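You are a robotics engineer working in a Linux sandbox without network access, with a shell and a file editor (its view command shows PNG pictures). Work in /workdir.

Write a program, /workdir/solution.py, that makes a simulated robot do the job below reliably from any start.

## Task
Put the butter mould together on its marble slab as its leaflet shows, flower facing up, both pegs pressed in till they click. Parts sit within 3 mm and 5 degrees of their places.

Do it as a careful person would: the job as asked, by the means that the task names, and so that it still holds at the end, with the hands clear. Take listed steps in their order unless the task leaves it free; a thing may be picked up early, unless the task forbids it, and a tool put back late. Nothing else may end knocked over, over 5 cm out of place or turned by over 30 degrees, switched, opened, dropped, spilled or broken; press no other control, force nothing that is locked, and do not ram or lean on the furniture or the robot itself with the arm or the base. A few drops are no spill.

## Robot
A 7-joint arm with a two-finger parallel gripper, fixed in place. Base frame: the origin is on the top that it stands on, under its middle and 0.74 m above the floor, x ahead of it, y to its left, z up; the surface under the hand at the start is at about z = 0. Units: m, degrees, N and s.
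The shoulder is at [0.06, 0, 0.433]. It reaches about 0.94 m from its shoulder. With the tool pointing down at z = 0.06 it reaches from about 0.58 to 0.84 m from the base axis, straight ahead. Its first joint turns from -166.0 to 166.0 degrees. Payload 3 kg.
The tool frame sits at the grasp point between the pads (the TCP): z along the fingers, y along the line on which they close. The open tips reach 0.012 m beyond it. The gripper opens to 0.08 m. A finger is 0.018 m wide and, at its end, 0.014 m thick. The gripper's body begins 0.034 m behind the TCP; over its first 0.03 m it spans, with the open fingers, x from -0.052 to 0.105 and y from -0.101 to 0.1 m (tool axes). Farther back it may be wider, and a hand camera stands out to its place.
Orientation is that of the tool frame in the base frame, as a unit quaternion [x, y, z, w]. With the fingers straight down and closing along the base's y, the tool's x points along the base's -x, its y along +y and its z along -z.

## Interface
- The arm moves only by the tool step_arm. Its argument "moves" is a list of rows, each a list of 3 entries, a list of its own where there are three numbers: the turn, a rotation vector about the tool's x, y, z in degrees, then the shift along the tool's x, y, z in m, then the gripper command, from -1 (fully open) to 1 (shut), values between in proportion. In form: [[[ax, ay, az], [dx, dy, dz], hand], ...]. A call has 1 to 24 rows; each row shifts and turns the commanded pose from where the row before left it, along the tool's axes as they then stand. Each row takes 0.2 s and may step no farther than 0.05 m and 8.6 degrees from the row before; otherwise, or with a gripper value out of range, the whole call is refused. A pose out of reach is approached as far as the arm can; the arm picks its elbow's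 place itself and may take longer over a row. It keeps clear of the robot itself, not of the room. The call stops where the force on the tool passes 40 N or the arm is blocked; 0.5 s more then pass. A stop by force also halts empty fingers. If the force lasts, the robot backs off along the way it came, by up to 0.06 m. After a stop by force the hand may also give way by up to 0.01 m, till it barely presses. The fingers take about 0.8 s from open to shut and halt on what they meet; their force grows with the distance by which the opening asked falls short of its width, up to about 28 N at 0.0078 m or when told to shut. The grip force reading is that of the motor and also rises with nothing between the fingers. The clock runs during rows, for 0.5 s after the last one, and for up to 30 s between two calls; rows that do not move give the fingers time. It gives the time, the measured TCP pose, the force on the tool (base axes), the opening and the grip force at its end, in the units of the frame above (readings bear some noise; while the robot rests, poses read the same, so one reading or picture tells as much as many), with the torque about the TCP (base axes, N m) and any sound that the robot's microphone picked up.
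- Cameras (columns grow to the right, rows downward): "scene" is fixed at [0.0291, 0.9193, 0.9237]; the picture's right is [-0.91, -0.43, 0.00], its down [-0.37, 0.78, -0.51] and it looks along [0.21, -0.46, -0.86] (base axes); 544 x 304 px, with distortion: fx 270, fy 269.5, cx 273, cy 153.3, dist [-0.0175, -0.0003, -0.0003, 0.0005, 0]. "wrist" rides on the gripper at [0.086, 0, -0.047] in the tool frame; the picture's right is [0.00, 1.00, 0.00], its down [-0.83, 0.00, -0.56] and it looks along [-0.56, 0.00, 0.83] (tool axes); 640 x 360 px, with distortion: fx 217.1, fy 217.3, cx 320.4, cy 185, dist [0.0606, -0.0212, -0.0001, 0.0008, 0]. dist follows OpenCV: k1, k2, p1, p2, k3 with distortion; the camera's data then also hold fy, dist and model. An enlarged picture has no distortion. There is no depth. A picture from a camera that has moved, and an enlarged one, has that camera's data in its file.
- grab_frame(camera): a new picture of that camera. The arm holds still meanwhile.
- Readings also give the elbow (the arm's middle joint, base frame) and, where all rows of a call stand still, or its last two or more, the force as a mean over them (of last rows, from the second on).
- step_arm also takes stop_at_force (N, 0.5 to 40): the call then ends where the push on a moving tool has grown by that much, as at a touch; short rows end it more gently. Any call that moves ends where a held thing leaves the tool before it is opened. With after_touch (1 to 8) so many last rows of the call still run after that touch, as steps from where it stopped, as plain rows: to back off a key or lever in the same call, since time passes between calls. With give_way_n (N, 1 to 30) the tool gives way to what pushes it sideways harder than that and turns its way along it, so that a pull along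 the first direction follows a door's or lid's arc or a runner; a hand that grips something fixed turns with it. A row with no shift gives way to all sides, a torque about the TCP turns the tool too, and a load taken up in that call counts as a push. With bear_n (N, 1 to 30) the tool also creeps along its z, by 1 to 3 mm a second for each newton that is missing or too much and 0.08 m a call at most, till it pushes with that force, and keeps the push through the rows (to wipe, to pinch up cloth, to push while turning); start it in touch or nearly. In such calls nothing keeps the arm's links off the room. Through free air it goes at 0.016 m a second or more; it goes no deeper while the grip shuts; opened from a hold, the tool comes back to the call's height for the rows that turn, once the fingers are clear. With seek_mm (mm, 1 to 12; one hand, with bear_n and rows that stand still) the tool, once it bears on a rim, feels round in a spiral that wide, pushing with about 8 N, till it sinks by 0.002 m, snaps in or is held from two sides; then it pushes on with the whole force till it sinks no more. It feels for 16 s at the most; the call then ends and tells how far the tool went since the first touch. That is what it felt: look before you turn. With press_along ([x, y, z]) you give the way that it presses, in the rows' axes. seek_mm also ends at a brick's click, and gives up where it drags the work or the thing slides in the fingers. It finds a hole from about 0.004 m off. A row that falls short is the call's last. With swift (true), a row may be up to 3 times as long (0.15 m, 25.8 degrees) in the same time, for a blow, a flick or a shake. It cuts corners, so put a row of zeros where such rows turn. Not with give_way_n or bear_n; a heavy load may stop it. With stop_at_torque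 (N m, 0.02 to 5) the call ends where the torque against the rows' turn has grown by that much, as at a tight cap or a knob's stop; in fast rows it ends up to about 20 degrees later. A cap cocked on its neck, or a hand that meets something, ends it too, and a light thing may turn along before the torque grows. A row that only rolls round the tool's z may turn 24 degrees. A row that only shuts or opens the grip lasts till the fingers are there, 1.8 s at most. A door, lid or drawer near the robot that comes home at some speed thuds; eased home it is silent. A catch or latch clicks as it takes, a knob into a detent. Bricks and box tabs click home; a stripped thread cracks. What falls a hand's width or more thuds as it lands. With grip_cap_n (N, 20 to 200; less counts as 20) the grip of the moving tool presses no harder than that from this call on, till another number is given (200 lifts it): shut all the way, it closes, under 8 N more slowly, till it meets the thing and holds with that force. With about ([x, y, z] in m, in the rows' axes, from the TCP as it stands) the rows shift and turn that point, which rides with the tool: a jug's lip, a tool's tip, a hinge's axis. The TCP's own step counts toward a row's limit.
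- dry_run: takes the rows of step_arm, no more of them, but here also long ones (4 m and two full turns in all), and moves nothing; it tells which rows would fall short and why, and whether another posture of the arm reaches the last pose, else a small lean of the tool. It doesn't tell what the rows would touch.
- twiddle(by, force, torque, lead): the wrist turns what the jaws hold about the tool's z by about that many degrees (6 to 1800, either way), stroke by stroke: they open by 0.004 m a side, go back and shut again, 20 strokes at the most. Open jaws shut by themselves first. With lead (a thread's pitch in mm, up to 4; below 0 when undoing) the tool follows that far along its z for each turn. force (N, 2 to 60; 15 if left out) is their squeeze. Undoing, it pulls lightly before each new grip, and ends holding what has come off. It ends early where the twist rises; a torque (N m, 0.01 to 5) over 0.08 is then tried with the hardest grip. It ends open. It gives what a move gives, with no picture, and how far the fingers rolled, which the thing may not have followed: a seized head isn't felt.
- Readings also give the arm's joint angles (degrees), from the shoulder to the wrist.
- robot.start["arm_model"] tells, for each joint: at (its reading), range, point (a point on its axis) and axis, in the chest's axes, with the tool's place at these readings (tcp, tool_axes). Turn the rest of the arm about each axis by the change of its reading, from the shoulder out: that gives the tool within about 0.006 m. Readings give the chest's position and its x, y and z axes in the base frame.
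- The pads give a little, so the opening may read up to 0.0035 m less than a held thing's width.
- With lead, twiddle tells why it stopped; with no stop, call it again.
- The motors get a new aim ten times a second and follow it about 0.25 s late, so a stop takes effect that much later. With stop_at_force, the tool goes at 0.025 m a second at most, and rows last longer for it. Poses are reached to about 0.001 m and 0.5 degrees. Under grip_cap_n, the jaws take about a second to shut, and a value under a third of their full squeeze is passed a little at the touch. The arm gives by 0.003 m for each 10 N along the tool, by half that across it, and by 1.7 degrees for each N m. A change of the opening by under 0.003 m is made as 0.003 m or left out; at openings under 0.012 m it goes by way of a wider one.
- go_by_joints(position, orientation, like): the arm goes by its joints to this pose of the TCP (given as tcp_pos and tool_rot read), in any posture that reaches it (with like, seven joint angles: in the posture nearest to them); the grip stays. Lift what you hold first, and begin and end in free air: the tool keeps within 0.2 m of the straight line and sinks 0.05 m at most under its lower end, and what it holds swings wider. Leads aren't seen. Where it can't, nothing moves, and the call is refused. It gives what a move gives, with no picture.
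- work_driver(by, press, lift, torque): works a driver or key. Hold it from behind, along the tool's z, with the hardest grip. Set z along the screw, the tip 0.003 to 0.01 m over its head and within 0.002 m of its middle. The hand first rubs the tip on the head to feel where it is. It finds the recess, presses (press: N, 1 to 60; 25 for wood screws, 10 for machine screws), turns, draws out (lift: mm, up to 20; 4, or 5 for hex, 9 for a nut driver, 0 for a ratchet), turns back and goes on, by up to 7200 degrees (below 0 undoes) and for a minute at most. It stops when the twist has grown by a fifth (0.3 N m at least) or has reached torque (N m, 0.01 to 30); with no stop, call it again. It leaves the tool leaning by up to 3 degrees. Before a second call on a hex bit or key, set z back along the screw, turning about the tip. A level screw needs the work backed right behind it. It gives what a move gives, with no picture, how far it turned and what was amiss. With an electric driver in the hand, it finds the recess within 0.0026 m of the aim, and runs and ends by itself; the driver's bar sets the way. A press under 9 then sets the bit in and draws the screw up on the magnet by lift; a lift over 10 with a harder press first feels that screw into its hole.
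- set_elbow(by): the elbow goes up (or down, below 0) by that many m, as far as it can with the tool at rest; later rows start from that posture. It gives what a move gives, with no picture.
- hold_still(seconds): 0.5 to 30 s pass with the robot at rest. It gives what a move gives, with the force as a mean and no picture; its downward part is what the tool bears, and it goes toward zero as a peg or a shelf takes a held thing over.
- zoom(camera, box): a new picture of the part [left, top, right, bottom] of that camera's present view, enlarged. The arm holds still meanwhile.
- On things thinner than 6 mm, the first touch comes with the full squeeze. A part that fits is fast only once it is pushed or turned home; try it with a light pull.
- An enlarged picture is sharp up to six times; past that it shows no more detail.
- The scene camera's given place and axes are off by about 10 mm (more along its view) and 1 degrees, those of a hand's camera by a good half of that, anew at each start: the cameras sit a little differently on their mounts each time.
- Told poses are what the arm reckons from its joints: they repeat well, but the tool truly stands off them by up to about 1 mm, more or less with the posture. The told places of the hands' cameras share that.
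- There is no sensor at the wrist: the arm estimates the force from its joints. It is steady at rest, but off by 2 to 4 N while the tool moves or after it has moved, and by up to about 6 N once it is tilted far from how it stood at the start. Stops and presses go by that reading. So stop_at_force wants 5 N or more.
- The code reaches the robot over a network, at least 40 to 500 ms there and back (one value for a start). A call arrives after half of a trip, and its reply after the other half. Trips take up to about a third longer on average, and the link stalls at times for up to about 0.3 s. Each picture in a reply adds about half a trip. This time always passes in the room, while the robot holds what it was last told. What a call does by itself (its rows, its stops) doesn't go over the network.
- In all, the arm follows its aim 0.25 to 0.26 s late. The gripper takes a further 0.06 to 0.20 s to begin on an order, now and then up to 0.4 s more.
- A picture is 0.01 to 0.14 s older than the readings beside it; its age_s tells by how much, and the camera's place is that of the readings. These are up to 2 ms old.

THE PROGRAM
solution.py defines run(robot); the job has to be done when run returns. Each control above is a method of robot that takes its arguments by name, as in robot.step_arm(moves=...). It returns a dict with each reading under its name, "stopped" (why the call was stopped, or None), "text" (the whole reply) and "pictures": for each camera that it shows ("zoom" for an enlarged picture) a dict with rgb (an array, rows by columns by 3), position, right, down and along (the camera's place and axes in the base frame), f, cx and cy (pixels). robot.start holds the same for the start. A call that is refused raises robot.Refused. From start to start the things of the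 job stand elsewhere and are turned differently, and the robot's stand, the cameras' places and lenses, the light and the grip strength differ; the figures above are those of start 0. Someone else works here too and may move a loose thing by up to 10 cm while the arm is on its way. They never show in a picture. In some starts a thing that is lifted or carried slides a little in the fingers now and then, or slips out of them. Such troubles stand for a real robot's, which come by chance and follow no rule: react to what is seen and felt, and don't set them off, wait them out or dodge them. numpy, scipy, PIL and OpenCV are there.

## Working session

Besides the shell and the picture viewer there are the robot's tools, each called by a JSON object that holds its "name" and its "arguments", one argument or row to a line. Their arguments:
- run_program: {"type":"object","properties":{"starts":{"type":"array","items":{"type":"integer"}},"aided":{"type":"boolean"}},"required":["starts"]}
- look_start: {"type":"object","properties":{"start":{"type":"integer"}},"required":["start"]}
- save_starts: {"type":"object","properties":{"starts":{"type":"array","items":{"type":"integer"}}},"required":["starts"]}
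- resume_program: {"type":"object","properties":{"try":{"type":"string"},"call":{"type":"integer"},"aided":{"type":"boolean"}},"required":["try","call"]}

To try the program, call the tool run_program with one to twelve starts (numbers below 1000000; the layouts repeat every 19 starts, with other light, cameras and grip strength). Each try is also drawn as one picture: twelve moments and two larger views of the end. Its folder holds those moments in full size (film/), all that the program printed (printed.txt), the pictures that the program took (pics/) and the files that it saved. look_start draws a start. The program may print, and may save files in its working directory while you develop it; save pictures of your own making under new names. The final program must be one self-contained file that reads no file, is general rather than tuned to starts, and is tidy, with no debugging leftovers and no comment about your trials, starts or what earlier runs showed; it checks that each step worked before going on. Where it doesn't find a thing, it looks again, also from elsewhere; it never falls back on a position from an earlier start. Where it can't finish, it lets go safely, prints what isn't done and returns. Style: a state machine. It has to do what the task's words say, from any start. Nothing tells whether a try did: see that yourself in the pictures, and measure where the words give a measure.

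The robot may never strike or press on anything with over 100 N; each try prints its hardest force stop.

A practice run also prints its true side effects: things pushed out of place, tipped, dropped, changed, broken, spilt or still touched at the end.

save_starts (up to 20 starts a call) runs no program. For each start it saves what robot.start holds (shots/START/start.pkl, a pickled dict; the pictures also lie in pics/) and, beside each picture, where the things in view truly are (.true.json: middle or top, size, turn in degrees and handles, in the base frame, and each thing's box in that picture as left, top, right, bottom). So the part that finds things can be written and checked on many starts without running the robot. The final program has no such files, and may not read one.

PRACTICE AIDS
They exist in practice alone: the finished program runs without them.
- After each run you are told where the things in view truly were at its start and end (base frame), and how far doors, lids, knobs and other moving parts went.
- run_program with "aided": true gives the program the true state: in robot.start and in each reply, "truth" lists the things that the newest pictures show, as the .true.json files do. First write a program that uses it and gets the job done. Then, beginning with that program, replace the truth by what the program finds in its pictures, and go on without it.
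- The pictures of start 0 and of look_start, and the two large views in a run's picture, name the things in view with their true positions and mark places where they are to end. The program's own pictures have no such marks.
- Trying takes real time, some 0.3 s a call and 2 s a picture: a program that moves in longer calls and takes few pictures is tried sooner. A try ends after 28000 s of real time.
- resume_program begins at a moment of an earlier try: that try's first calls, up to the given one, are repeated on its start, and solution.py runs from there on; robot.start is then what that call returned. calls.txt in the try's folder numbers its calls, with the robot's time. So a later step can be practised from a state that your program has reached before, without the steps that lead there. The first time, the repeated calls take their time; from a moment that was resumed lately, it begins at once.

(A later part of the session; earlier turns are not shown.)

View /workdir/runs/036_start128/film.png

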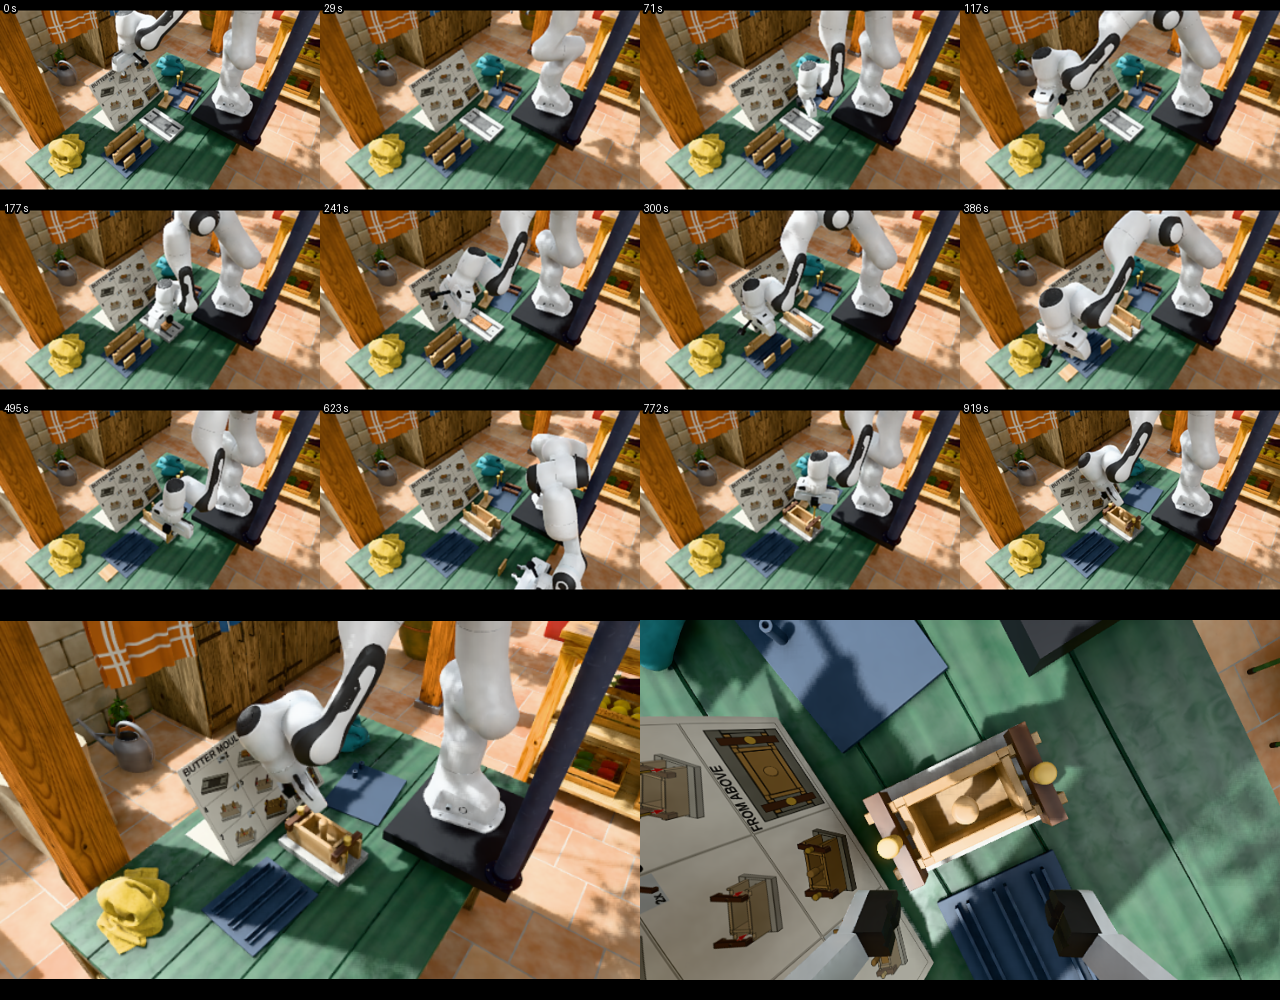

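```bash
cd /workdir; sed -n 10,75p runs/036_start125/log.txt | cut -c1-130 | grep -v "^      \(peg\|plunger\|flower\)" | head -42; echo; n=$(grep -n "not in its place" runs/036_start130/log.txt | cut -d: -f1); sed -n $((n-22)),$((n+3))p runs/036_start130/log.txt | sed 's/stopped in row [0-9]*: the force on the tool changed by as much as was asked; the commanded pose now lies on the row.s line, as far along as the tool got/FSTOP/' | cut -c1-210; echo; n=$(grep -n "put_down: the part" runs/036_start128/log.txt | cut -d: -f1); sed -n $((n-10)),$((n+4))p runs/036_start128/log.txt | cut -c1-250
```

```text
   (calibrate took 21 s cpu)
SEARCH #29 t=76 real=274
      yoke 279.0 79.3 7.3 yaw -0.1 tilt 1.0 [err [-1.  -0.4 -0.7] -0 truetilt 0]
      yoke 279.1 29.1 7.6 yaw -0.1 tilt 1.9 [err [-0.9 -0.4 -0.4] -0 truetilt 0]
   (search took 24 s cpu)
SEARCH #35 t=88 real=399
      long board 348.9 626.4 7.2 yaw -99.6 tilt 0.6 [err [-0.5 -0.4 -0.8] 0 truetilt 0]
      long board 289.7 636.5 7.0 yaw 80.4 tilt 0.5 [err [-0.7 -0.4 -1. ] 0 truetilt 0]
      short board 220.3 592.9 7.5 yaw 80.4 tilt 0.7 [err [-1.3  0.7 -0.5] 0 truetilt 0]
      yoke 279.0 79.3 7.3 yaw -0.1 tilt 1.0 [err [-1.  -0.4 -0.7] -0 truetilt 0]
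      yoke 279.1 29.1 7.6 yaw -0.1 tilt 1.9 [err [-0.9 -0.4 -0.4] -0 truetilt 0]
   (search took 30 s cpu)
SEARCH #41 t=122 real=558
   !! search: there is no place to look from
CHOOSE #41 t=122 real=558
SEARCH #41 t=122 real=558
      long board 348.9 626.4 7.2 yaw -99.6 tilt 0.6 [err [-0.5 -0.4 -0.8] 0 truetilt 0]
      long board 289.7 636.5 7.0 yaw 80.4 tilt 0.5 [err [-0.7 -0.4 -1. ] 0 truetilt 0]
      short board 220.3 592.9 7.5 yaw 80.4 tilt 0.7 [err [-1.3  0.7 -0.5] 0 truetilt 0]
      yoke 279.0 79.3 7.3 yaw -0.1 tilt 1.0 [err [-1.  -0.4 -0.7] -0 truetilt 0]
      yoke 279.1 29.1 7.6 yaw -0.1 tilt 1.9 [err [-0.9 -0.4 -0.4] -0 truetilt 0]
SEARCH #49 t=169 real=644
      long board 348.9 626.4 7.2 yaw -99.6 tilt 0.6 [err [-0.5 -0.4 -0.8] 0 truetilt 0]
      long board 289.7 636.5 7.0 yaw 80.4 tilt 0.5 [err [-0.7 -0.4 -1. ] 0 truetilt 0]
      short board 220.3 592.9 7.5 yaw 80.4 tilt 0.7 [err [-1.3  0.7 -0.5] 0 truetilt 0]
      yoke 279.2 79.4 7.5 yaw -0.0 tilt 0.9 [err [-0.8 -0.4 -0.5] -0 truetilt 0]
      yoke 279.0 29.1 7.2 yaw -0.2 tilt 1.1 [err [-0.9 -0.6 -0.8] -0 truetilt 0]
   (search took 83 s cpu)
SEARCH #70 t=212 real=894
      long board 289.0 636.7 7.5 yaw 80.4 tilt 0.1 [err [-1.  -0.2 -0.5] 0 truetilt 0]
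      long board 347.3 626.7 7.0 yaw -99.7 tilt 0.7 [err [-1.2 -0.2 -1. ] 0 truetilt 0]
      short board 239.2 700.8 76.5 yaw 80.2 tilt 179.9 [err [-0.8 -0.1 -1.5] 0 truetilt 0]
      short board 221.0 592.2 7.9 yaw 80.4 tilt 0.1 [err [-1.   0.3 -0.1] 0 truetilt 0]
      yoke 279.2 79.4 7.5 yaw -0.0 tilt 0.9 [err [-0.8 -0.4 -0.5] -0 truetilt 0]
      yoke 279.0 29.1 7.2 yaw -0.2 tilt 1.1 [err [-0.9 -0.6 -0.8] -0 truetilt 0]
   (search took 39 s cpu)
CHOOSE #76 t=253 real=1047
   plan flower print cost 2.5 hold [30.   0.  17.5] tilt 11 w 54 drop 2 seat q [ 59.  37.  -9. 158.  -5.  -5. -34.] [ 62.  40.  -3
APPROACH #76 t=253 real=1048
GRIP #79 t=287 real=1129
   width 53.2 q [ 62.  38. -12. 159.  -7.  -8. -31.]
BRING #83 t=296 real=1151

GRIP #198 t=418 real=1676
   width 10.1 q [ 16.  32.  -0. 138. -16.  30. -10.]
BRING #202 t=424 real=1692
ALIGN #206 t=429 real=1709
   #208 sup 0.92 0.78 d0.07 off [ 2.5 -0.  96.6] [ 0.2 -1.3  0.2] hold [-0.8  0.1 57. ] 21.1 slab 347.7 -86.8 0.3 yaw 44.9 tilt 0.3 [err [ 1.9 -0.9 -0.1] 0 truetilt 1] [err [ 1.6 -0.7  0.3] -0 truetilt 0]
   #211 sup 0.95 0.78 d0.07 off [-1.5  0.3 75.5] [-0.2  1.3 -0.3] hold [-0.4  0.1 57.3] 19.8 slab 347.5 -86.7 0.5 yaw 44.9 tilt 0.3 [err [ 1.1 -0.1 -0.2] -0 truetilt 0] [err [ 1.4 -0.7  0.5] -0 truetilt 0]
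   #214 sup 0.92 0.79 d0.07 off [ 0.1 -0.4 76.6] [ 0.2  0.2 -0.2] hold [-0.3  0.1 57.3] 19.5 slab 347.5 -86.6 0.3 yaw 44.9 tilt 0.3 [err [ 1.2 -0.1 -0.2] -0 truetilt 1] [err [ 1.5 -0.6  0.3] -0 truetilt 0]
   (align took 4 s cpu)
INSERT #214 t=436 real=1761
   #216 step_arm stopped=FSTOP heard=None f=[-1.3, 1.5, -0.9] tcp=[ 303.2 -128.6   81.3] w=10.1 q=[-26.  22.   0. 160.  21.  17.  -2.]
   ends [ 0.1 -0.   0.2] q [-26.  22.   0. 160.  21.  17.  -2.]
RELEASE #216 t=445 real=1807
VERIFY #218 t=448 real=1818
   check short board [ 1.6 -0.2  0.3] 0.3 0.93 111 94 
   check short board [0. 0. 0.] 0.0 0.0 0 0 
   check long board [0.3 0.1 0.4] 0.4 0.95 234 233 
   check long board [ 0.3 -0.1  0.4] 8.3 0.95 119 -57 ASTRAY
INSPECT #219 t=448 real=1823
   check short board [ 1.2 -0.7  0.6] 0.4 0.81 98 91 
   check short board [-1.2  0.2  0.3] 0.3 0.66 59 51 
   check long board [-0.4  0.3  0. ] 0.3 0.77 298 293 
   check long board [ 0.5 -0.1  0.4] 8.3 0.78 314 126 ASTRAY
   !! inspect: a long board is not in its place
   (inspect took 5 s cpu)
CHOOSE #225 t=459 real=1856
   plan short board cost 0.4 hold [ 0.  0. 58.] tilt 0 w 10 drop 0.0 rest 380.0 330.0 0.0 yaw 45.9 tilt 0.0 q [  -7.   26.   -0.  162.   -1.   -8. -142.] [ 46.  36.   0. 138.   0.   5.   0.]

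   (search took 16 s cpu)
CHOOSE #182 t=426 real=1709
   plan short board cost 7.9 hold [  0.  -10.5  58. ] tilt 28 w 63 drop 0.0 rest 20.0 470.0 0.0 yaw 94.9 tilt 0.0 q [111.  56. -34. 127.  -5.   4. 100.] [ 70.  59.   1. 106.  64.  86.  14.]
APPROACH #182 t=426 real=1712
      short board 323.2 465.0 33.0 yaw 84.7 tilt 107.0 [err [ 0.9 -0.9 -0.2] -0 truetilt 72]
GRIP #186 t=450 real=1761
   width 62.1 q [109.  55. -33. 127.  -3.   4.  97.]
BRING #189 t=456 real=1774
PUT_DOWN #193 t=462 real=1796
   #194 step_arm stopped=stopped in row 4: the held thing left the tool; the commanded pose is now the measured one heard=None f=[2.7, 3.5, 0.1] tcp=[ 29.2 472.6  81.1] w=4.0 q=[ 69.  55.   2. 109.  63.  86.  15.]
   !! put_down: the part slipped out of the fingers
CHOOSE #194 t=464 real=1803
SEARCH #194 t=464 real=1803
      short board 314.5 720.7 5.0 yaw 175.9 tilt 89.2 [err [-0.1 -1.2  0.5] -0 truetilt 90]
      short board 20.4 489.3 0.1 yaw 93.8 tilt 0.3 [err [-0.5 -0.8  0.1] -0 truetilt 180]
```

```bash
cd /workdir; ls; wc -l src/*.py; cat mk.sh; cat dev/tail.py
```

```text
bak
data
dev
mk.sh
mont.py
pics
runs
shots
show_true.py
solution.py
src
start0
   254 src/a_base.py
   279 src/b_shapes.py
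   114 src/c_arm.py
   317 src/d_vision.py
   232 src/d_vision_find.py
   112 src/e_route.py
   248 src/f_scene.py
   212 src/g_plan.py
   490 src/h_job.py
  2258 total
#!/bin/bash
# mk.sh dev | final
cd /workdir
if [ "$1" = final ]; then cat src/*.py > solution.py; else cat src/*.py dev/tail.py > solution.py; fi
python -c "import ast;ast.parse(open('solution.py').read())" && wc -l solution.py


# ======================================================================= development only
import pickle, time, traceback
np.set_printoptions(precision=1, suppress=True, linewidth=200)
NAMES = {'grooved marble slab': SLAB, 'long mould board': LONG_BOARD, 'short mould board': SHORT_BOARD, 'walnut yoke': YOKE,
         'carved flower print': PRINT, 'butter plunger': PLUNGER, 'boxwood peg': PEG, 'butter mould leaflet': LEAFLET,
         'mould parts board': TRAY, 'mould board rack': TRAY}
LOG = []
COST = {}
T0 = time.time()
LIMIT = 6000
STOP = None
TXT = open('log.txt', 'w')
def say(*a):
    print(*a, file=TXT, flush=True)
_print = print
def print(*a, **k):
    _print(*a, **k)
    if 'file' not in k: _print('   !!', *a, file=TXT, flush=True)
def desc(p): return '%.1f %.1f %.1f yaw %.1f tilt %.1f' % (*p[:3, 3], heading(p[:3, 0]), slant(p[:3, 2]))
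def plain(t): return None if t is None else (t.shape.name, t.pose.copy())
import io, base64
SAVED = {}
RESUME = None
SHAPES = {s.name: s for s in (*NAMES.values(), RAILS, HOLDER)}
CLASSES = {c.__name__: c for c in (Thing, Scene, Eye, Boxes, Transfer, Goal)}
def freeze(job):
    class P(pickle.Pickler):
        def persistent_id(self, o): return o.name if isinstance(o, Shape) else o.__name__ if isinstance(o, type) and o.__name__ in CLASSES else None
    f = io.BytesIO()
    P(f).dump(({k: v for k, v in vars(job).items() if k not in ('robot', 'arm', 'views', 'wide')}, {k: v for k, v in vars(job.arm).items() if k != 'robot'}))
    return zlib.compress(f.getvalue())
def thaw(data):
    class U(pickle.Unpickler):
        def persistent_load(self, n): return SHAPES.get(n) or CLASSES[n]
    return U(io.BytesIO(zlib.decompress(data))).load()
import zlib
class Spy:
    def __init__(self, robot):
        self.r, self.start, self.Refused, self.n, self.t, self.truth, self.job = robot, robot.start, robot.Refused, 0, 0, None, None
    def __getattr__(self, name):
        def call(**k):
            self.n += 1
            if time.time() - T0 > LIMIT: raise SystemError('out of real time')
            t0 = time.time()
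            try:
                r = getattr(self.r, name)(**k)
                c = COST.setdefault(name, [0, 0, 0]); c[0] += 1; c[1] += time.time() - t0; c[2] += r.get('t', self.t) - self.t
            except self.Refused as e:
                say('   #%d %s REFUSED %s' % (self.n, name, e), self.job.arm.joints.round(), np.round(k.get('like', []))); raise
            self.t = r.get('t', self.t)
            if r.get('truth'): self.truth = r['truth']
            e = dict(n=self.n, call=name, args=k, reply={a: b for a, b in r.items() if a not in ('pictures', 'text', 'arm_model')})
            for cam, p in (r.get('pictures') or {}).items():
                j, sc = self.job, self.job.scene
                e['pic'] = dict(cam=cam, data={a: b for a, b in p.items() if a != 'rgb'}, opening=j.arm.opening, mount=j.eye.mount.copy(), cast=j.eye.cast.copy(),
                                state=self.state, slab=plain(sc.slab), loose=[plain(t) for t in sc.loose], fixtures=[plain(t) for t in sc.fixtures],
                                filled=[sc.places.index(t) for t in sc.filled], held=[plain(t) for t in j.held], tool=j.arm.pose.copy(),
                                aim=j.arm.aim.copy(), part=plain(j.transfer.part) if j.transfer else None, goal=j.transfer.goal.pose.copy() if j.transfer else None)
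            LOG.append(e)
            if name == 'dry_run':
                if 'fall short' in r['text']: say('   #%d dry_run %s' % (self.n, r['text'][:300]))
            elif r.get('stopped') or r.get('heard') or 'out of reach' in r['text']:
                say('   #%d %s stopped=%s heard=%s f=%s tcp=%s w=%.1f q=%s' % (self.n, name, r.get('stopped'), r.get('heard'), r.get('force'), np.array(r['tcp_pos']) * 1e3, r['gripper_width'] * 1e3, np.round(r['joint angles'])))
            if name == 'go_by_joints' and np.abs(np.array(r['joint angles']) - k['like']).max() > 6 and abs(k['like'][1]) > 8:
                say('   #%d posture off' % self.n, np.array(k['like']), np.array(r['joint angles']))
            return r
        return call
def versus(thing):
    T = SPY.truth or []
    T = T if isinstance(T, list) else T['things']
    c = [t for t in T if NAMES.get(t['name']) is thing.shape]
    if not c: return ''
    mid = carry(thing.pose, (thing.shape.corners.max(0) + thing.shape.corners.min(0)) / 2)
    t = min(c, key=lambda t: np.linalg.norm(np.array(t['centre']) * 1e3 - mid))
    yaw = t.get('yaw', 0) + (90 if thing.shape is YOKE else 180 if thing.shape is LONG_BOARD else 0)
    per = 360 if thing.shape is LONG_BOARD else 180
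    return '[err %s %.0f truetilt %s]' % (mid - np.array(t['centre']) * 1e3, 0 if thing.shape.round else (heading(thing.pose[:3, 0]) - yaw + per / 2) % per - per / 2, t.get('tilt'))
def traced(cls, name, after=None):
    f = getattr(cls, name)
    def g(self, *a, **k):
        t0 = time.process_time()
        if cls is Job and name in STATES:
            SPY.state = name; say('%s #%d t=%.0f real=%.0f' % (name.upper(), SPY.n, SPY.t, time.time() - T0))
            if STOP and STOP(self, name): raise SystemError('stop')
            SAVED[SPY.n] = (name, freeze(self))
        r = f(self, *a, **k)
        if after: after(self, r, *a)
        if time.process_time() - t0 > 4: say('   (%s took %.0f s cpu)' % (name, time.process_time() - t0))
        return r
    g.__name__ = name
    setattr(cls, name, g)
def listing(things):
    for t in things: say('     ', t.shape.name, desc(t.pose), versus(t))
def plan_text(j, r):
    t = j.transfer
    if t and r and r.__name__ in ('approach', 'bring'):
        q = [posture(p @ t.hold, ways_off(p @ t.hold, 50))[0] for p in (t.part.pose, t.goal.pose)]
        say('   plan', t.part.shape.name, 'cost %.1f' % t.cost, 'hold', t.hold[:3, 3], 'tilt %.0f' % slant(-(t.part.pose @ t.hold)[:3, 2]), 'w', t.width, 'drop', t.goal.drop, 'seat' if t.goal.place else 'rest ' + desc(t.goal.pose), 'q', *[None if a is None else a[0].round() for a in q])
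FITS = []
_locate, _examine = locate, examine
def locate(*a, **k):
    FITS[:] = FITS[-3:] + [_locate(*a, **k)]
    return FITS[-1]
SEENS = []
def examine(thing, views, others, doubt, fitter=locate):
    SEENS[:] = SEENS[-6:] + [_examine(thing, views, others, doubt, fitter)]
    return SEENS[-1]
def checked(j, r, place, views):
    k = 3 if place.shape in (LONG_BOARD, SHORT_BOARD) else 1
    found, fit = max(SEENS[-k:], key=lambda pair: pair[1].evidence); part = j.scene.in_place(place)
    say('   check', part.shape.name, (inverse(part.pose) @ found.pose)[:3, 3].round(1), round(misfit(part.shape, found.pose, part.pose)[1], 1), round(fit.support, 2), round(fit.evidence), round(SEENS[-k - 1][1].evidence), 'ASTRAY' if r else '')
def measured(j, r):
    t = j.transfer
    j.supports = FITS[-2].support, FITS[-1].support, r
    d = inverse(t.goal.pose) @ j.held[0].pose
    say('   #%d sup %s off %s %s hold %s %s slab %s' % (SPY.n, '%.2f %.2f d%.2f' % j.supports, d[:3, 3], turn_of(d), t.hold[:3, 3], '%.1f' % slant(-t.hold[:3, 2]), desc(j.scene.slab.pose)), versus(j.held[0]), versus(j.scene.slab))
STATES = [n for n in 'survey calibrate search choose approach grip bring align insert put_down release press verify inspect wind_up make_room drag'.split() if hasattr(Job, n)]
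AFTER = dict(survey=lambda j, r: listing([j.scene.slab]),
             calibrate=lambda j, r: (listing(j.scene.things()), say('   mount', j.eye.mount[:3, 3], turn_of(j.eye.mount).round(2).tolist(), 'cast', j.eye.cast.round(2).tolist(), 'unknown', len(j.scene.unknown.poses), 'leads', *j.leads)),
             search=lambda j, r: listing(j.scene.loose), choose=plan_text, make_room=plan_text,
             approach=lambda j, r: listing([j.transfer.part]),
             grip=lambda j, r: say('   width %.1f' % j.arm.opening, 'q', j.arm.joints.round()),
             insert=lambda j, r: say('   ends', (inverse(j.transfer.goal.pose) @ j.held[0].pose)[:3, 3], 'q', j.arm.joints.round()))
DROPS = 1
def dropping(f):
    def bring(j):
        if 'rnd' not in vars(SPY):
            SPY.rnd = np.random.default_rng(int(abs(SPY.start['pictures']['wrist']['rgb'].astype(int).sum())))
            SPY.doomed = set(SPY.rnd.permutation(10)[:DROPS].tolist())
        k = len(j.scene.filled)
        if k in SPY.doomed:
            SPY.doomed.remove(k)
            arm, ob = j.arm, j.scene.obstacles()
            up = shift(z=SPY.rnd.uniform(30, 90)) @ arm.aim
            if arm.reaches(up):
                arm.move(up)
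                side = shift(*SPY.rnd.uniform(0, 70) * towards(SPY.rnd.uniform(0, 360))) @ up @ spin(SPY.rnd.normal(0, 4, 3))
                if j.hand.clearance(np.array([between(up, side, s) for s in (.3, .6, 1)]), ob).min() > 8 and arm.reaches(side): arm.move(side)
                print('FORCED DROP', j.transfer.part.shape.name, desc(j.held[0].pose))
                arm.loaded = False
                arm.set_jaws(j.transfer.width + 14)
                time.sleep(.5)
                raise Slipped('forced')
        return f(j)
    return bring
if DROPS: Job.bring = dropping(Job.bring)
for n in STATES: traced(Job, n, AFTER.get(n))
traced(Job, 'measure', measured)
traced(Job, 'astray', checked)
def run(robot):
    global SPY
    SPY = Spy(robot)
    SPY.job = Job(SPY)
    t0 = time.time()
    try:
        SPY.job.run()
    except Exception:
        say(traceback.format_exc()[-1500:]); _print(traceback.format_exc()[-200:])
    finally:
        pickle.dump(LOG, open('log.pkl', 'wb')); pickle.dump(SAVED, open('states.pkl', 'wb'))
        say('cost', {k: [round(x) for x in v] for k, v in COST.items()})
        _print('calls', SPY.n, 'sim', SPY.t, 'real %.0f' % (time.time() - t0), 'cpu %.0f' % time.process_time(), 'MB', __import__('resource').getrusage(0).ru_maxrss // 1000, 'setbacks', SPY.job.setbacks)
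```

```bash
cd /workdir; cat src/h_job.py
```

```text
# ------------------------------------------------------------------------------------------ job

MOST_SETBACKS = 30
SEEN = .5
PLACE_TOLERANCE = np.array([2.5, 3.])
# For each try at putting a part in, how far the aim is shifted along the camera's sight and across it.
NUDGES = (0, 0), (0, 0), (1.1, 0), (-1.1, 0), (0, .9), (0, -.9)


class Job:
    """The state machine. Each state is a method that returns the next state."""

    def __init__(self, robot):
        self.robot, self.arm, self.eye, self.scene = robot, Arm(robot), Eye(), Scene()
        self.random = np.random.default_rng(0)
        self.wide = View(robot.start['pictures']['wrist'], fingers(self.arm.opening), self.eye)
        self.views, self.leads, self.shunned = [], [], []
        self.transfer, self.calibrated, self.setbacks, self.sweeps, self.tries = None, False, 0, 0, 0

    def run(self):
        state = self.survey
        while state and self.setbacks < MOST_SETBACKS:
            try:
                state = state()
            except (Trouble, self.robot.Refused, ValueError, IndexError) as trouble:
                print(f'{state.__name__}: {trouble}')
                self.setbacks += 1
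                state = self.recover(trouble)
        self.wind_up()

    def recover(self, trouble):
        """The state that gets the job going again."""
        if isinstance(trouble, SlabLost) or not self.calibrated:
            return self.survey
        if self.transfer and not isinstance(trouble, Slipped):
            self.shunned.append((self.transfer.goal if self.arm.loaded else self.transfer.part).pose @ self.transfer.hold)
        if isinstance(trouble, Upset):
            self.leads = [self.arm.pose[:3, 3]]
            at_mould = self.scene.filled and np.linalg.norm((self.leads[0] - self.scene.slab.centre)[:2]) < 180
            return self.inspect if at_mould else self.choose
        return self.inspect if isinstance(trouble, Stuck) else self.choose

    def wind_up(self):
        """Sets down what may still be in the fingers, takes the hand clear and tells what is not done."""
        arm = self.arm
        if arm.loaded:
            with suppress(Trouble, self.robot.Refused):
                part = self.held[0]
                goals = rest_goals(self.scene, part)
                self.transfer = plan_transfer([part], goals, [], self.scene.obstacles(), [], self.transfer) or self.transfer
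                if not self.transfer.goal.place:
                    self.go(self.above_goal(30))
        with suppress(Trouble, self.robot.Refused):
            if arm.loaded:
                arm.feel_to(shift(z=-arm.pose[2, 3]) @ arm.pose, 7)
                self.let_go()
            arm.move(shift(z=max(0, 240 - arm.aim[2, 3])) @ arm.aim)
        for place in self.scene.empty:
            print(f'not done: a {place.shape.name} is not in its place')
        for place in self.scene.unpressed:
            print(f'not done: a {place.shape.name} is not pressed home')

    # ------------------------------------------------------------------------- moving and looking

    @property
    def held(self):
        """The part in the fingers, as a list of one or none."""
        return [Thing(self.transfer.part.shape, self.arm.pose @ inverse(self.transfer.hold))] if self.arm.loaded else []

    def with_held(self, boxes):
        """Some boxes of the tool together with those of the part that it holds."""
        return sum((part.boxes.moved(inverse(self.arm.pose)) for part in self.held), boxes)

    @property
    def hand(self):
        return self.with_held(hand_boxes(self.arm.opening))

    def open_jaws(self, tool, spares, part=None):
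        """Opens the jaws by the most of these spares for which there is room as they come to a part or leave it."""
        way, obstacles = np.array([tool @ shift(z=-back) for back in (0, 20, 40)]), self.scene.obstacles(part)
        openings = np.minimum(self.transfer.width + np.array([*spares, LEAST_SPARE]), FULL_OPENING)
        gaps = np.array([fingers(opening).clearance(way, obstacles).min() for opening in openings])
        self.arm.set_jaws(max(openings[gaps > np.clip(gaps[-1] - .5, .5, 3)], default=openings[-1]))

    def go(self, tool, *ways):
        """Rises till the hand is clear, goes over by the joints and comes down to the end of the first way from a pose.

        The arm then stands so that it can go straight to that pose, and on by any of the ways.
        """
        arm, hand, obstacles = self.arm, self.hand, self.scene.obstacles()
        stations, cost = posture(tool, ways)
        if np.isinf(cost):
            raise NoWay('a pose is out of reach')
        goal, last = (shift(*ways[0]) @ tool, stations[1]) if ways else (tool, stations[0])
        for room in (MARGIN, MARGIN, 2 * MARGIN, 3 * MARGIN):
            with suppress(NoWay):
                arm.move(lifted(arm.aim, arm.joints, hand, obstacles, room)[0])
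            above, high = lifted(goal, last, hand, obstacles, room)
            if hand.clearance(np.linspace(goal, above, 12), obstacles).min() < 0:
                break
            with suppress(NoWay):
                for joints in route(arm.joints, high, hand, obstacles, self.random):
                    arm.take_posture(joints)
                return arm.move(goal)
        raise NoWay('there is no clear way for the arm')

    def picture(self, points=None, show_held=False):
        """A picture of the hand's camera at rest, enlarged round some points if they are given."""
        time.sleep(.35)
        if points is None:
            picture = self.robot.grab_frame(camera='wrist')['pictures']['wrist']
        else:
            picture = self.robot.zoom(camera='wrist', box=self.wide.box_round(points, self.arm.pose))['pictures']['zoom']
        in_the_way = fingers(self.arm.opening)
        view = View(picture, in_the_way if show_held else self.with_held(in_the_way), self.eye)
        self.arm.pose = view.tool
        return view

    def look_from(self, poses, points=None):
        views = []
        for pose in poses:
            with suppress(NoWay):
                self.go(pose)
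                views.append(self.picture(points))
        if not views:
            raise NoWay('there is no place to look from')
        return views

    def look_round(self, spot, radius, distances):
        """Enlarged pictures of the surroundings of a spot, from several sides."""
        rim = np.array([spot + radius * towards(angle) for angle in range(0, 360, 30)])
        obstacles = sum(self.scene.fences, self.scene.obstacles())
        return self.look_from(viewpoints(spot, distances, self.arm.joints, self.hand, obstacles, self.random), rim)

    def sweep(self):
        """Wide pictures from high over the table, from other places each time."""
        self.sweeps += 1
        angles = np.arange(-84, 85, 28) + 14 * (self.sweeps % 3 - 1)
        stops = zip(angles, itertools.cycle([(380, 30), (540, 25)][::(-1) ** self.sweeps]))
        poses = [hand_pose(SHOULDER * (1, 1, 0) + reach * towards(angle) + 400 * Z, angle, pitch)
                 for angle, (reach, pitch) in stops]
        return self.look_from(poses[::-1] if azimuth(self.arm.pose[:3, 3]) > 0 else poses)

    # ------------------------------------------------------------------------------------ finding

    def survey(self):
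        """Looks over the whole table for the slab."""
        self.views = self.sweep()
        self.scene.find_slab(self.views)
        return self.inspect if self.calibrated else self.calibrate

    def calibrate(self):
        """Learns from the slab how the camera truly sits, and maps the table."""
        scene, slab = self.scene, self.scene.slab
        near = self.look_round(slab.centre, 150, (440, 440, 440))
        self.eye.mount = np.eye(4)
        self.eye.mount, slab.pose = first_mount(slab, near, [])
        if self.eye.calibrate(slab, near, [], (4, 2.5)) > SEEN * .7:
            scene.find_fixtures(self.views + near)
            scene.map_table(self.views)
            near += self.look_round(slab.centre, 130, (280, 280, 200))
            self.calibrated = self.eye.calibrate(slab, near + self.views, scene.around(), (3, 2, 1.5)) > SEEN
        if not self.calibrated:
            raise SlabLost('the slab does not fit its pictures')
        self.leads, self.views = scene.wood_spots(self.views), []
        return self.search

    def search(self):
        """Looks closely at the next place that may hold missing parts."""
        scene = self.scene
        if not self.leads:
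            self.setbacks += 4
            views = self.sweep()
            scene.find_fixtures(views)
            self.leads = scene.wood_spots(views)
        if not self.leads:
            raise Trouble(f'no {scene.missing[0].name} was found')
        spot = self.leads.pop(0) * (1, 1, 0) + 40 * Z
        scene.find_parts(self.look_round(spot, 190, (360, 360, 360)), spot, thorough=self.setbacks > 0)
        if not scene.missing:
            self.leads = []
        return self.search if scene.missing and (self.leads or self.sweeps < 2) else self.choose

    # ------------------------------------------------------------------------------------- taking

    def candidates(self):
        """The parts of which one has to be moved next: what lies on the slab, else those of the present step."""
        scene = self.scene
        return self.held or scene.uncovered(scene.litter or [part for part in scene.loose if part.shape is scene.empty[0].shape])

    def goals_for(self, part):
        """A part goes to the mould if it is its turn and nothing lies in the way there; else it is put aside."""
        scene = self.scene
        if part.shape is scene.empty[0].shape and all(other is part for other in scene.litter):
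            return seat_goals(scene, scene.next_places)
        return rest_goals(scene, part)

    def plan(self, parts, aside=()):
        """The easiest transfer of one of these parts, as if some others were not there. None if there is no way."""
        scene, plans, held = self.scene, [], self.transfer if self.arm.loaded else None
        for regrip, part in itertools.product((False, True), parts):
            goals = self.goals_for(part)
            if goals and not (regrip and (not goals[0].place or any(plan.cost < 8 for plan in plans))):
                rests = rest_goals(scene, part) if regrip else []
                plans += filter(None, [plan_transfer([part], goals, rests, scene.obstacles(part, *aside), self.shunned, held)])
        return min(plans, key=lambda plan: plan.cost, default=None)

    def choose(self):
        """Plans how to bring a part to its place for the next step of the leaflet."""
        scene, loaded = self.scene, self.arm.loaded
        if scene.unpressed and not loaded:
            return self.press
        if not scene.empty:
            return self.inspect
        if not loaded and (self.leads or not self.candidates()):
            return self.search
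        transfer, self.tries = self.plan(self.candidates()), 0
        if not transfer and not loaded:
            return self.make_room
        if not transfer:
            self.setbacks += 4
            raise NoWay(f'there is no way to bring the {self.transfer.part.shape.name} to its place')
        self.transfer = transfer
        return self.bring if loaded else self.approach

    def make_room(self):
        """For a part that cannot be taken, plans to put a neighbour aside or to drag the part to a better place."""
        scene, parts = self.scene, self.candidates()
        self.setbacks += 1
        for count, part in itertools.product(range(4), parts):
            goals, aside = self.goals_for(part), scene.neighbours(part)[:count]
            if len(aside) < count or not goals:
                continue
            rests = rest_goals(scene, part) if goals[0].place else []
            self.transfer = ((aside and self.plan([part], aside))
                             or plan_drag(part, goals, rests, scene.obstacles(part, *aside), self.shunned))
            if self.transfer and aside:
                self.transfer = self.plan(aside[-1:]) or self.plan(aside)
            if self.transfer:
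                return self.approach
        self.setbacks += 3
        self.leads, self.transfer = [part.centre for part in parts], None
        raise NoWay(f'there is no way to take the {parts[0].shape.name}')

    def approach(self):
        """Goes up to the part and checks that it still stands as it did."""
        scene, transfer, part = self.scene, self.transfer, self.transfer.part
        tool = part.pose @ transfer.hold
        if transfer.width:
            self.open_jaws(tool, (TAKING_SPARE, 15), part)
            self.go(tool, *ways_off(tool, 50)[::-1])
        else:
            self.arm.set_jaws(0)
            self.go(tool, 40 * Z, (transfer.goal.pose - part.pose)[:3, 3])
        views = [self.picture(part.surroundings)]
        found, fit = examine(part, views, scene.things(part), np.array([4, 4, 1, 1, 1, 3]))
        found = settled(found, views, scene.things(part))
        if fit.support < SEEN or max(misfit(part.shape, found.pose, part.pose)) > 6:
            scene.loose.remove(part)
            self.leads.insert(0, part.centre)
            raise Trouble(f'the {part.shape.name} is not where it was')
        part.pose = found.pose
        return self.grip if transfer.width else self.drag

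    def drag(self):
        """Bears on the part with the shut fingertips and draws it along."""
        arm, transfer, part = self.arm, self.transfer, self.transfer.part
        tool = part.pose @ transfer.hold
        self.leads = [transfer.goal.pose[:3, 3]]
        arm.move(shift(z=15) @ tool)
        arm.feel_to(shift(z=-5) @ tool, 6, 2)
        arm.aim = arm.pose
        end = shift(*(transfer.goal.pose - part.pose)[:2, 3]) @ arm.aim
        arm.follow([end], 5, bear_n=9, press_along=(-arm.aim[2, :3]).tolist())
        arm.move(shift(z=40) @ arm.pose)
        return self.search

    def grip(self):
        """Takes the part. The force readings drift as the arm moves, so a first stop on the way does not count."""
        arm, transfer = self.arm, self.transfer
        part, tool = transfer.part, transfer.part.pose @ transfer.hold
        arm.move(tool @ shift(z=-STAND_OFF))
        if not arm.reaches(tool):
            raise NoWay(f'the {part.shape.name} is out of reach')
        opening = arm.opening
        if any(arm.feel_to(tool, 9, 5) < 3 for _ in range(2)):
            arm.set_jaws(0)
            arm.loaded = abs(arm.opening + .6 - transfer.width) < 3.5
        if not arm.loaded:
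            arm.set_jaws(opening)
            arm.move(tool @ shift(z=-STAND_OFF), 15)
            self.leads = [part.centre]
            raise Trouble(f'the fingers did not close squarely on the {part.shape.name}')
        self.scene.loose.remove(part)
        arm.clicked = False
        return self.bring

    # ------------------------------------------------------------------------------------ placing

    def above_goal(self, height):
        """The pose of the tool that holds the part so high over its goal."""
        tool = self.transfer.goal.pose @ self.transfer.hold
        across = unit(tool[:3, 1] * (1, 1, 0))
        return shift(*np.dot(NUDGES[self.tries], [np.cross(across, Z), across]) + height * Z) @ tool

    def bring(self):
        goal = self.transfer.goal
        self.go(self.above_goal(0), *ways_off(self.above_goal(0), goal.hover + 15))
        if not self.arm.reaches(self.above_goal(0)):
            raise NoWay(f'the place for the {self.transfer.part.shape.name} is out of reach')
        return self.align if goal.place else self.put_down

    def measure(self):
        """Finds how the part sits in the fingers and where the mould stands; tells the doubt about the latter.

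        A long board goes into the slab itself, so for it the play of the other parts must not count.
        """
        scene, transfer, part = self.scene, self.transfer, self.held[0]
        both = np.concatenate([carry(pose, part.shape.corners) for pose in (part.pose, scene.in_place(transfer.goal.place).pose)])
        views = [self.picture(None, True), self.picture(both, True)]
        part, turn = self.held[0], 4 if part.shape is PLUNGER else .7
        for doubt in ((3, 1, 3, .7, 4, turn), (9, 1, 9, 1.5, 12, turn)):
            in_hand = locate([part], views, scene.things(), self.arm.pose, np.array(doubt))
            if in_hand.support > SEEN + .1:
                break
        if in_hand.support < SEEN * .7:
            raise Trouble(f'the {part.shape.name} cannot be made out in the fingers')
        part.pose = in_hand.motion @ part.pose
        if part.shape is PEG:
            part = leaned(part, self.picture(part.pose[None, :3, 3], True))
        transfer.hold = inverse(part.pose) @ self.arm.pose
        for view in views:
            view.hand += Boxes(part.boxes.poses, part.boxes.halves + 3)
        seat, scene.slab.pose = inverse(scene.slab.pose) @ transfer.goal.pose, level(scene.slab.pose)
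        mould = scene.mould()
        for other in mould[1:]:
            other.slack = part.shape is LONG_BOARD
        fit = locate(mould, views, scene.around(), shift(*scene.slab.centre), np.array([2, 2, 1.5, .2, .2, .5]))
        if fit.support < SEEN:
            raise Stuck('the mould does not look as it should')
        scene.slab.pose = fit.motion @ scene.slab.pose
        transfer.goal.pose = scene.slab.pose @ seat
        return fit.doubt[:2].max()

    def look_past(self):
        """Measures from one side, where the part in the fingers does not hide the ends of the slab."""
        arm, here = self.arm, self.arm.aim
        sides = np.array([shift(*way * unit(here[:3, 1] * (1, 1, 0))) @ here for way in (50, -50)])
        for pose, room in zip(sides, self.hand.clearance(sides, self.scene.obstacles())):
            if room > 6 and arm.reaches(pose):
                arm.move(pose, 12)
                self.measure()
                return arm.move(here, 12)

    def align(self):
        """Brings the part down to the rim of its place, gate by gate, by looking at both."""
        arm, transfer, gates = self.arm, self.transfer, self.transfer.goal.gates
        for look in range(3 + 2 * len(gates)):
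            before = transfer.hold
            doubt = self.measure()
            if max(apart(before, transfer.hold)) > 7:
                self.setbacks += 1
                return self.choose
            if doubt > .15 and not look:
                self.look_past()
            gate = self.above_goal(gates[0])
            if np.linalg.norm((gate - arm.pose)[:3, 3] * (1, 1, .3)) < .7 + .12 * look and apart(arm.pose, gate)[1] < .8:
                gates.pop(0)
                if not gates:
                    break
            arm.feel_to(self.above_goal(gates[0]), 9, 5)
        return self.insert

    def insert(self):
        """Lowers the part into its place. A peg needs a firm push once it is in its hole."""
        arm, goal = self.arm, self.transfer.goal
        if goal.place.shape is PEG:
            entered = arm.feel_to(self.above_goal(goal.hover - 25), 8) < 4 and arm.feel_to(self.above_goal(-2), 30) < 20
        else:
            beyond, slack = (0, 1) if goal.drop else (1.5, 4)
            end = self.above_goal(-beyond)
            entered = arm.feel_to(end, 9) < slack or not arm.stopped
            if not entered:
                arm.aim = arm.pose
                entered = arm.feel_to(shift(z=end[2, 3] - arm.pose[2, 3]) @ arm.pose, 9) < slack or not arm.stopped
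        if entered:
            return self.release
        arm.follow([self.above_goal(goal.hover)], 10)
        self.tries = (self.tries + 1) % len(NUDGES)
        if self.tries:
            return self.align
        self.setbacks += 1
        raise Stuck(f'the {goal.place.shape.name} does not go into its place')

    def let_go(self):
        """Opens the jaws and draws them back."""
        arm = self.arm
        arm.loaded = False
        self.open_jaws(arm.pose, (36, 27, 18))
        with suppress(NoWay):
            arm.follow([arm.aim @ shift(z=-STAND_OFF)], 12)

    def put_down(self):
        """Sets the part on the table, to be taken anew."""
        self.arm.feel_to(self.above_goal(-10), 7)
        self.scene.loose += self.held
        self.let_go()
        return self.choose

    def release(self):
        place = self.transfer.goal.place
        self.let_go()
        self.scene.filled.append(place)
        if place.shape is PEG:
            self.scene.unpressed.append(place)
        return self.verify

    def press(self):
        """Presses a peg in with the shut fingertips till it clicks."""
        arm, scene, place = self.arm, self.scene, self.scene.unpressed[0]
        arm.set_jaws(0)
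        if arm.opening > 3:
            arm.set_jaws(FULL_OPENING / 2)
            raise Upset('something was still between the fingers')
        tool = fingertips_on(carry(scene.in_place(place).pose, PEG.size * Z), scene.obstacles())
        if tool is None:
            self.setbacks += 4
            raise Stuck('the fingertips cannot get to the peg')
        self.go(tool, 32 * Z)
        for aside in (0 * X, *(1.5 * towards(angle) for angle in (0, 180, 90, 270))):
            arm.feel_to(shift(*aside - 15 * Z) @ tool, 36, 2)
            height = (arm.pose - tool)[2, 3]
            arm.follow([shift(z=35) @ tool], 15)
            if arm.clicked:
                scene.unpressed.remove(place)
                return self.choose
            if height < 2.5:
                break
        self.setbacks += 3
        raise Stuck('the peg does not click')

    # ----------------------------------------------------------------------------------- checking

    def astray(self, place, views):
        """The part of a place as the pictures show it, if they show that it is not in that place."""
        scene, raised = self.scene, place in self.scene.unpressed
        part, others = scene.in_place(place), scene.mould(place) + scene.around()
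        _, in_place = examine(part, views, others, np.array([1, 1, .5, .5, .5, 1]), refine)
        leans = (0, -7, 7) if part.shape in (LONG_BOARD, SHORT_BOARD) else (0,)
        doubt = np.array([2, 2, 2 + 3 * raised, 1.5, 1.5, 2])
        fits = [examine(Thing(part.shape, part.pose @ spin(lean * X)), views, others, doubt) for lean in leans]
        found, fit = max(fits, key=lambda pair: pair[1].evidence)
        found.pose[2, 3] += max(0, part.centre[2] - found.centre[2])
        off = np.array(misfit(part.shape, found.pose, part.pose))
        gone = in_place.evidence < -4 and not (raised and fit.support > SEEN + .1)
        shifted = (off > PLACE_TOLERANCE + (20 * raised, 0)).any() and fit.evidence > 1.1 * max(0, in_place.evidence) + 12
        return found if gone or shifted else None

    def verify(self):
        """Checks from where the hand is that the part has stayed in its place, and its neighbours in theirs."""
        scene = self.scene
        view = self.picture(scene.in_place(self.transfer.goal.place).surroundings)
        in_order = all(scene.locked(place) or not self.astray(place, [view]) for place in scene.filled[::-1])
        return self.choose if in_order else self.inspect

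    def inspect(self):
        """Checks from several sides where the slab is, and that all that was put on it is in its place."""
        scene = self.scene
        views = self.look_round(scene.slab.centre + 40 * Z, 140, (280, 280, 280))
        slab, fit = examine(scene.slab, views, scene.mould()[1:] + scene.around(), np.array([4, 4, 1, .2, .2, 2]))
        if fit.support < SEEN:
            raise SlabLost('the slab is not where it was')
        scene.slab = slab
        for place in scene.filled[::-1]:
            part = None if scene.locked(place) else self.astray(place, views)
            if part:
                print(f'inspect: a {place.shape.name} is not in its place')
                self.setbacks += 2
                scene.vacate(place)
                scene.loose.append(part)
                if part.support < SEEN + .2:
                    self.leads = [part.centre]
                break
        return self.choose if scene.empty or scene.unpressed else None


def run(robot):
    Job(robot).run()
```

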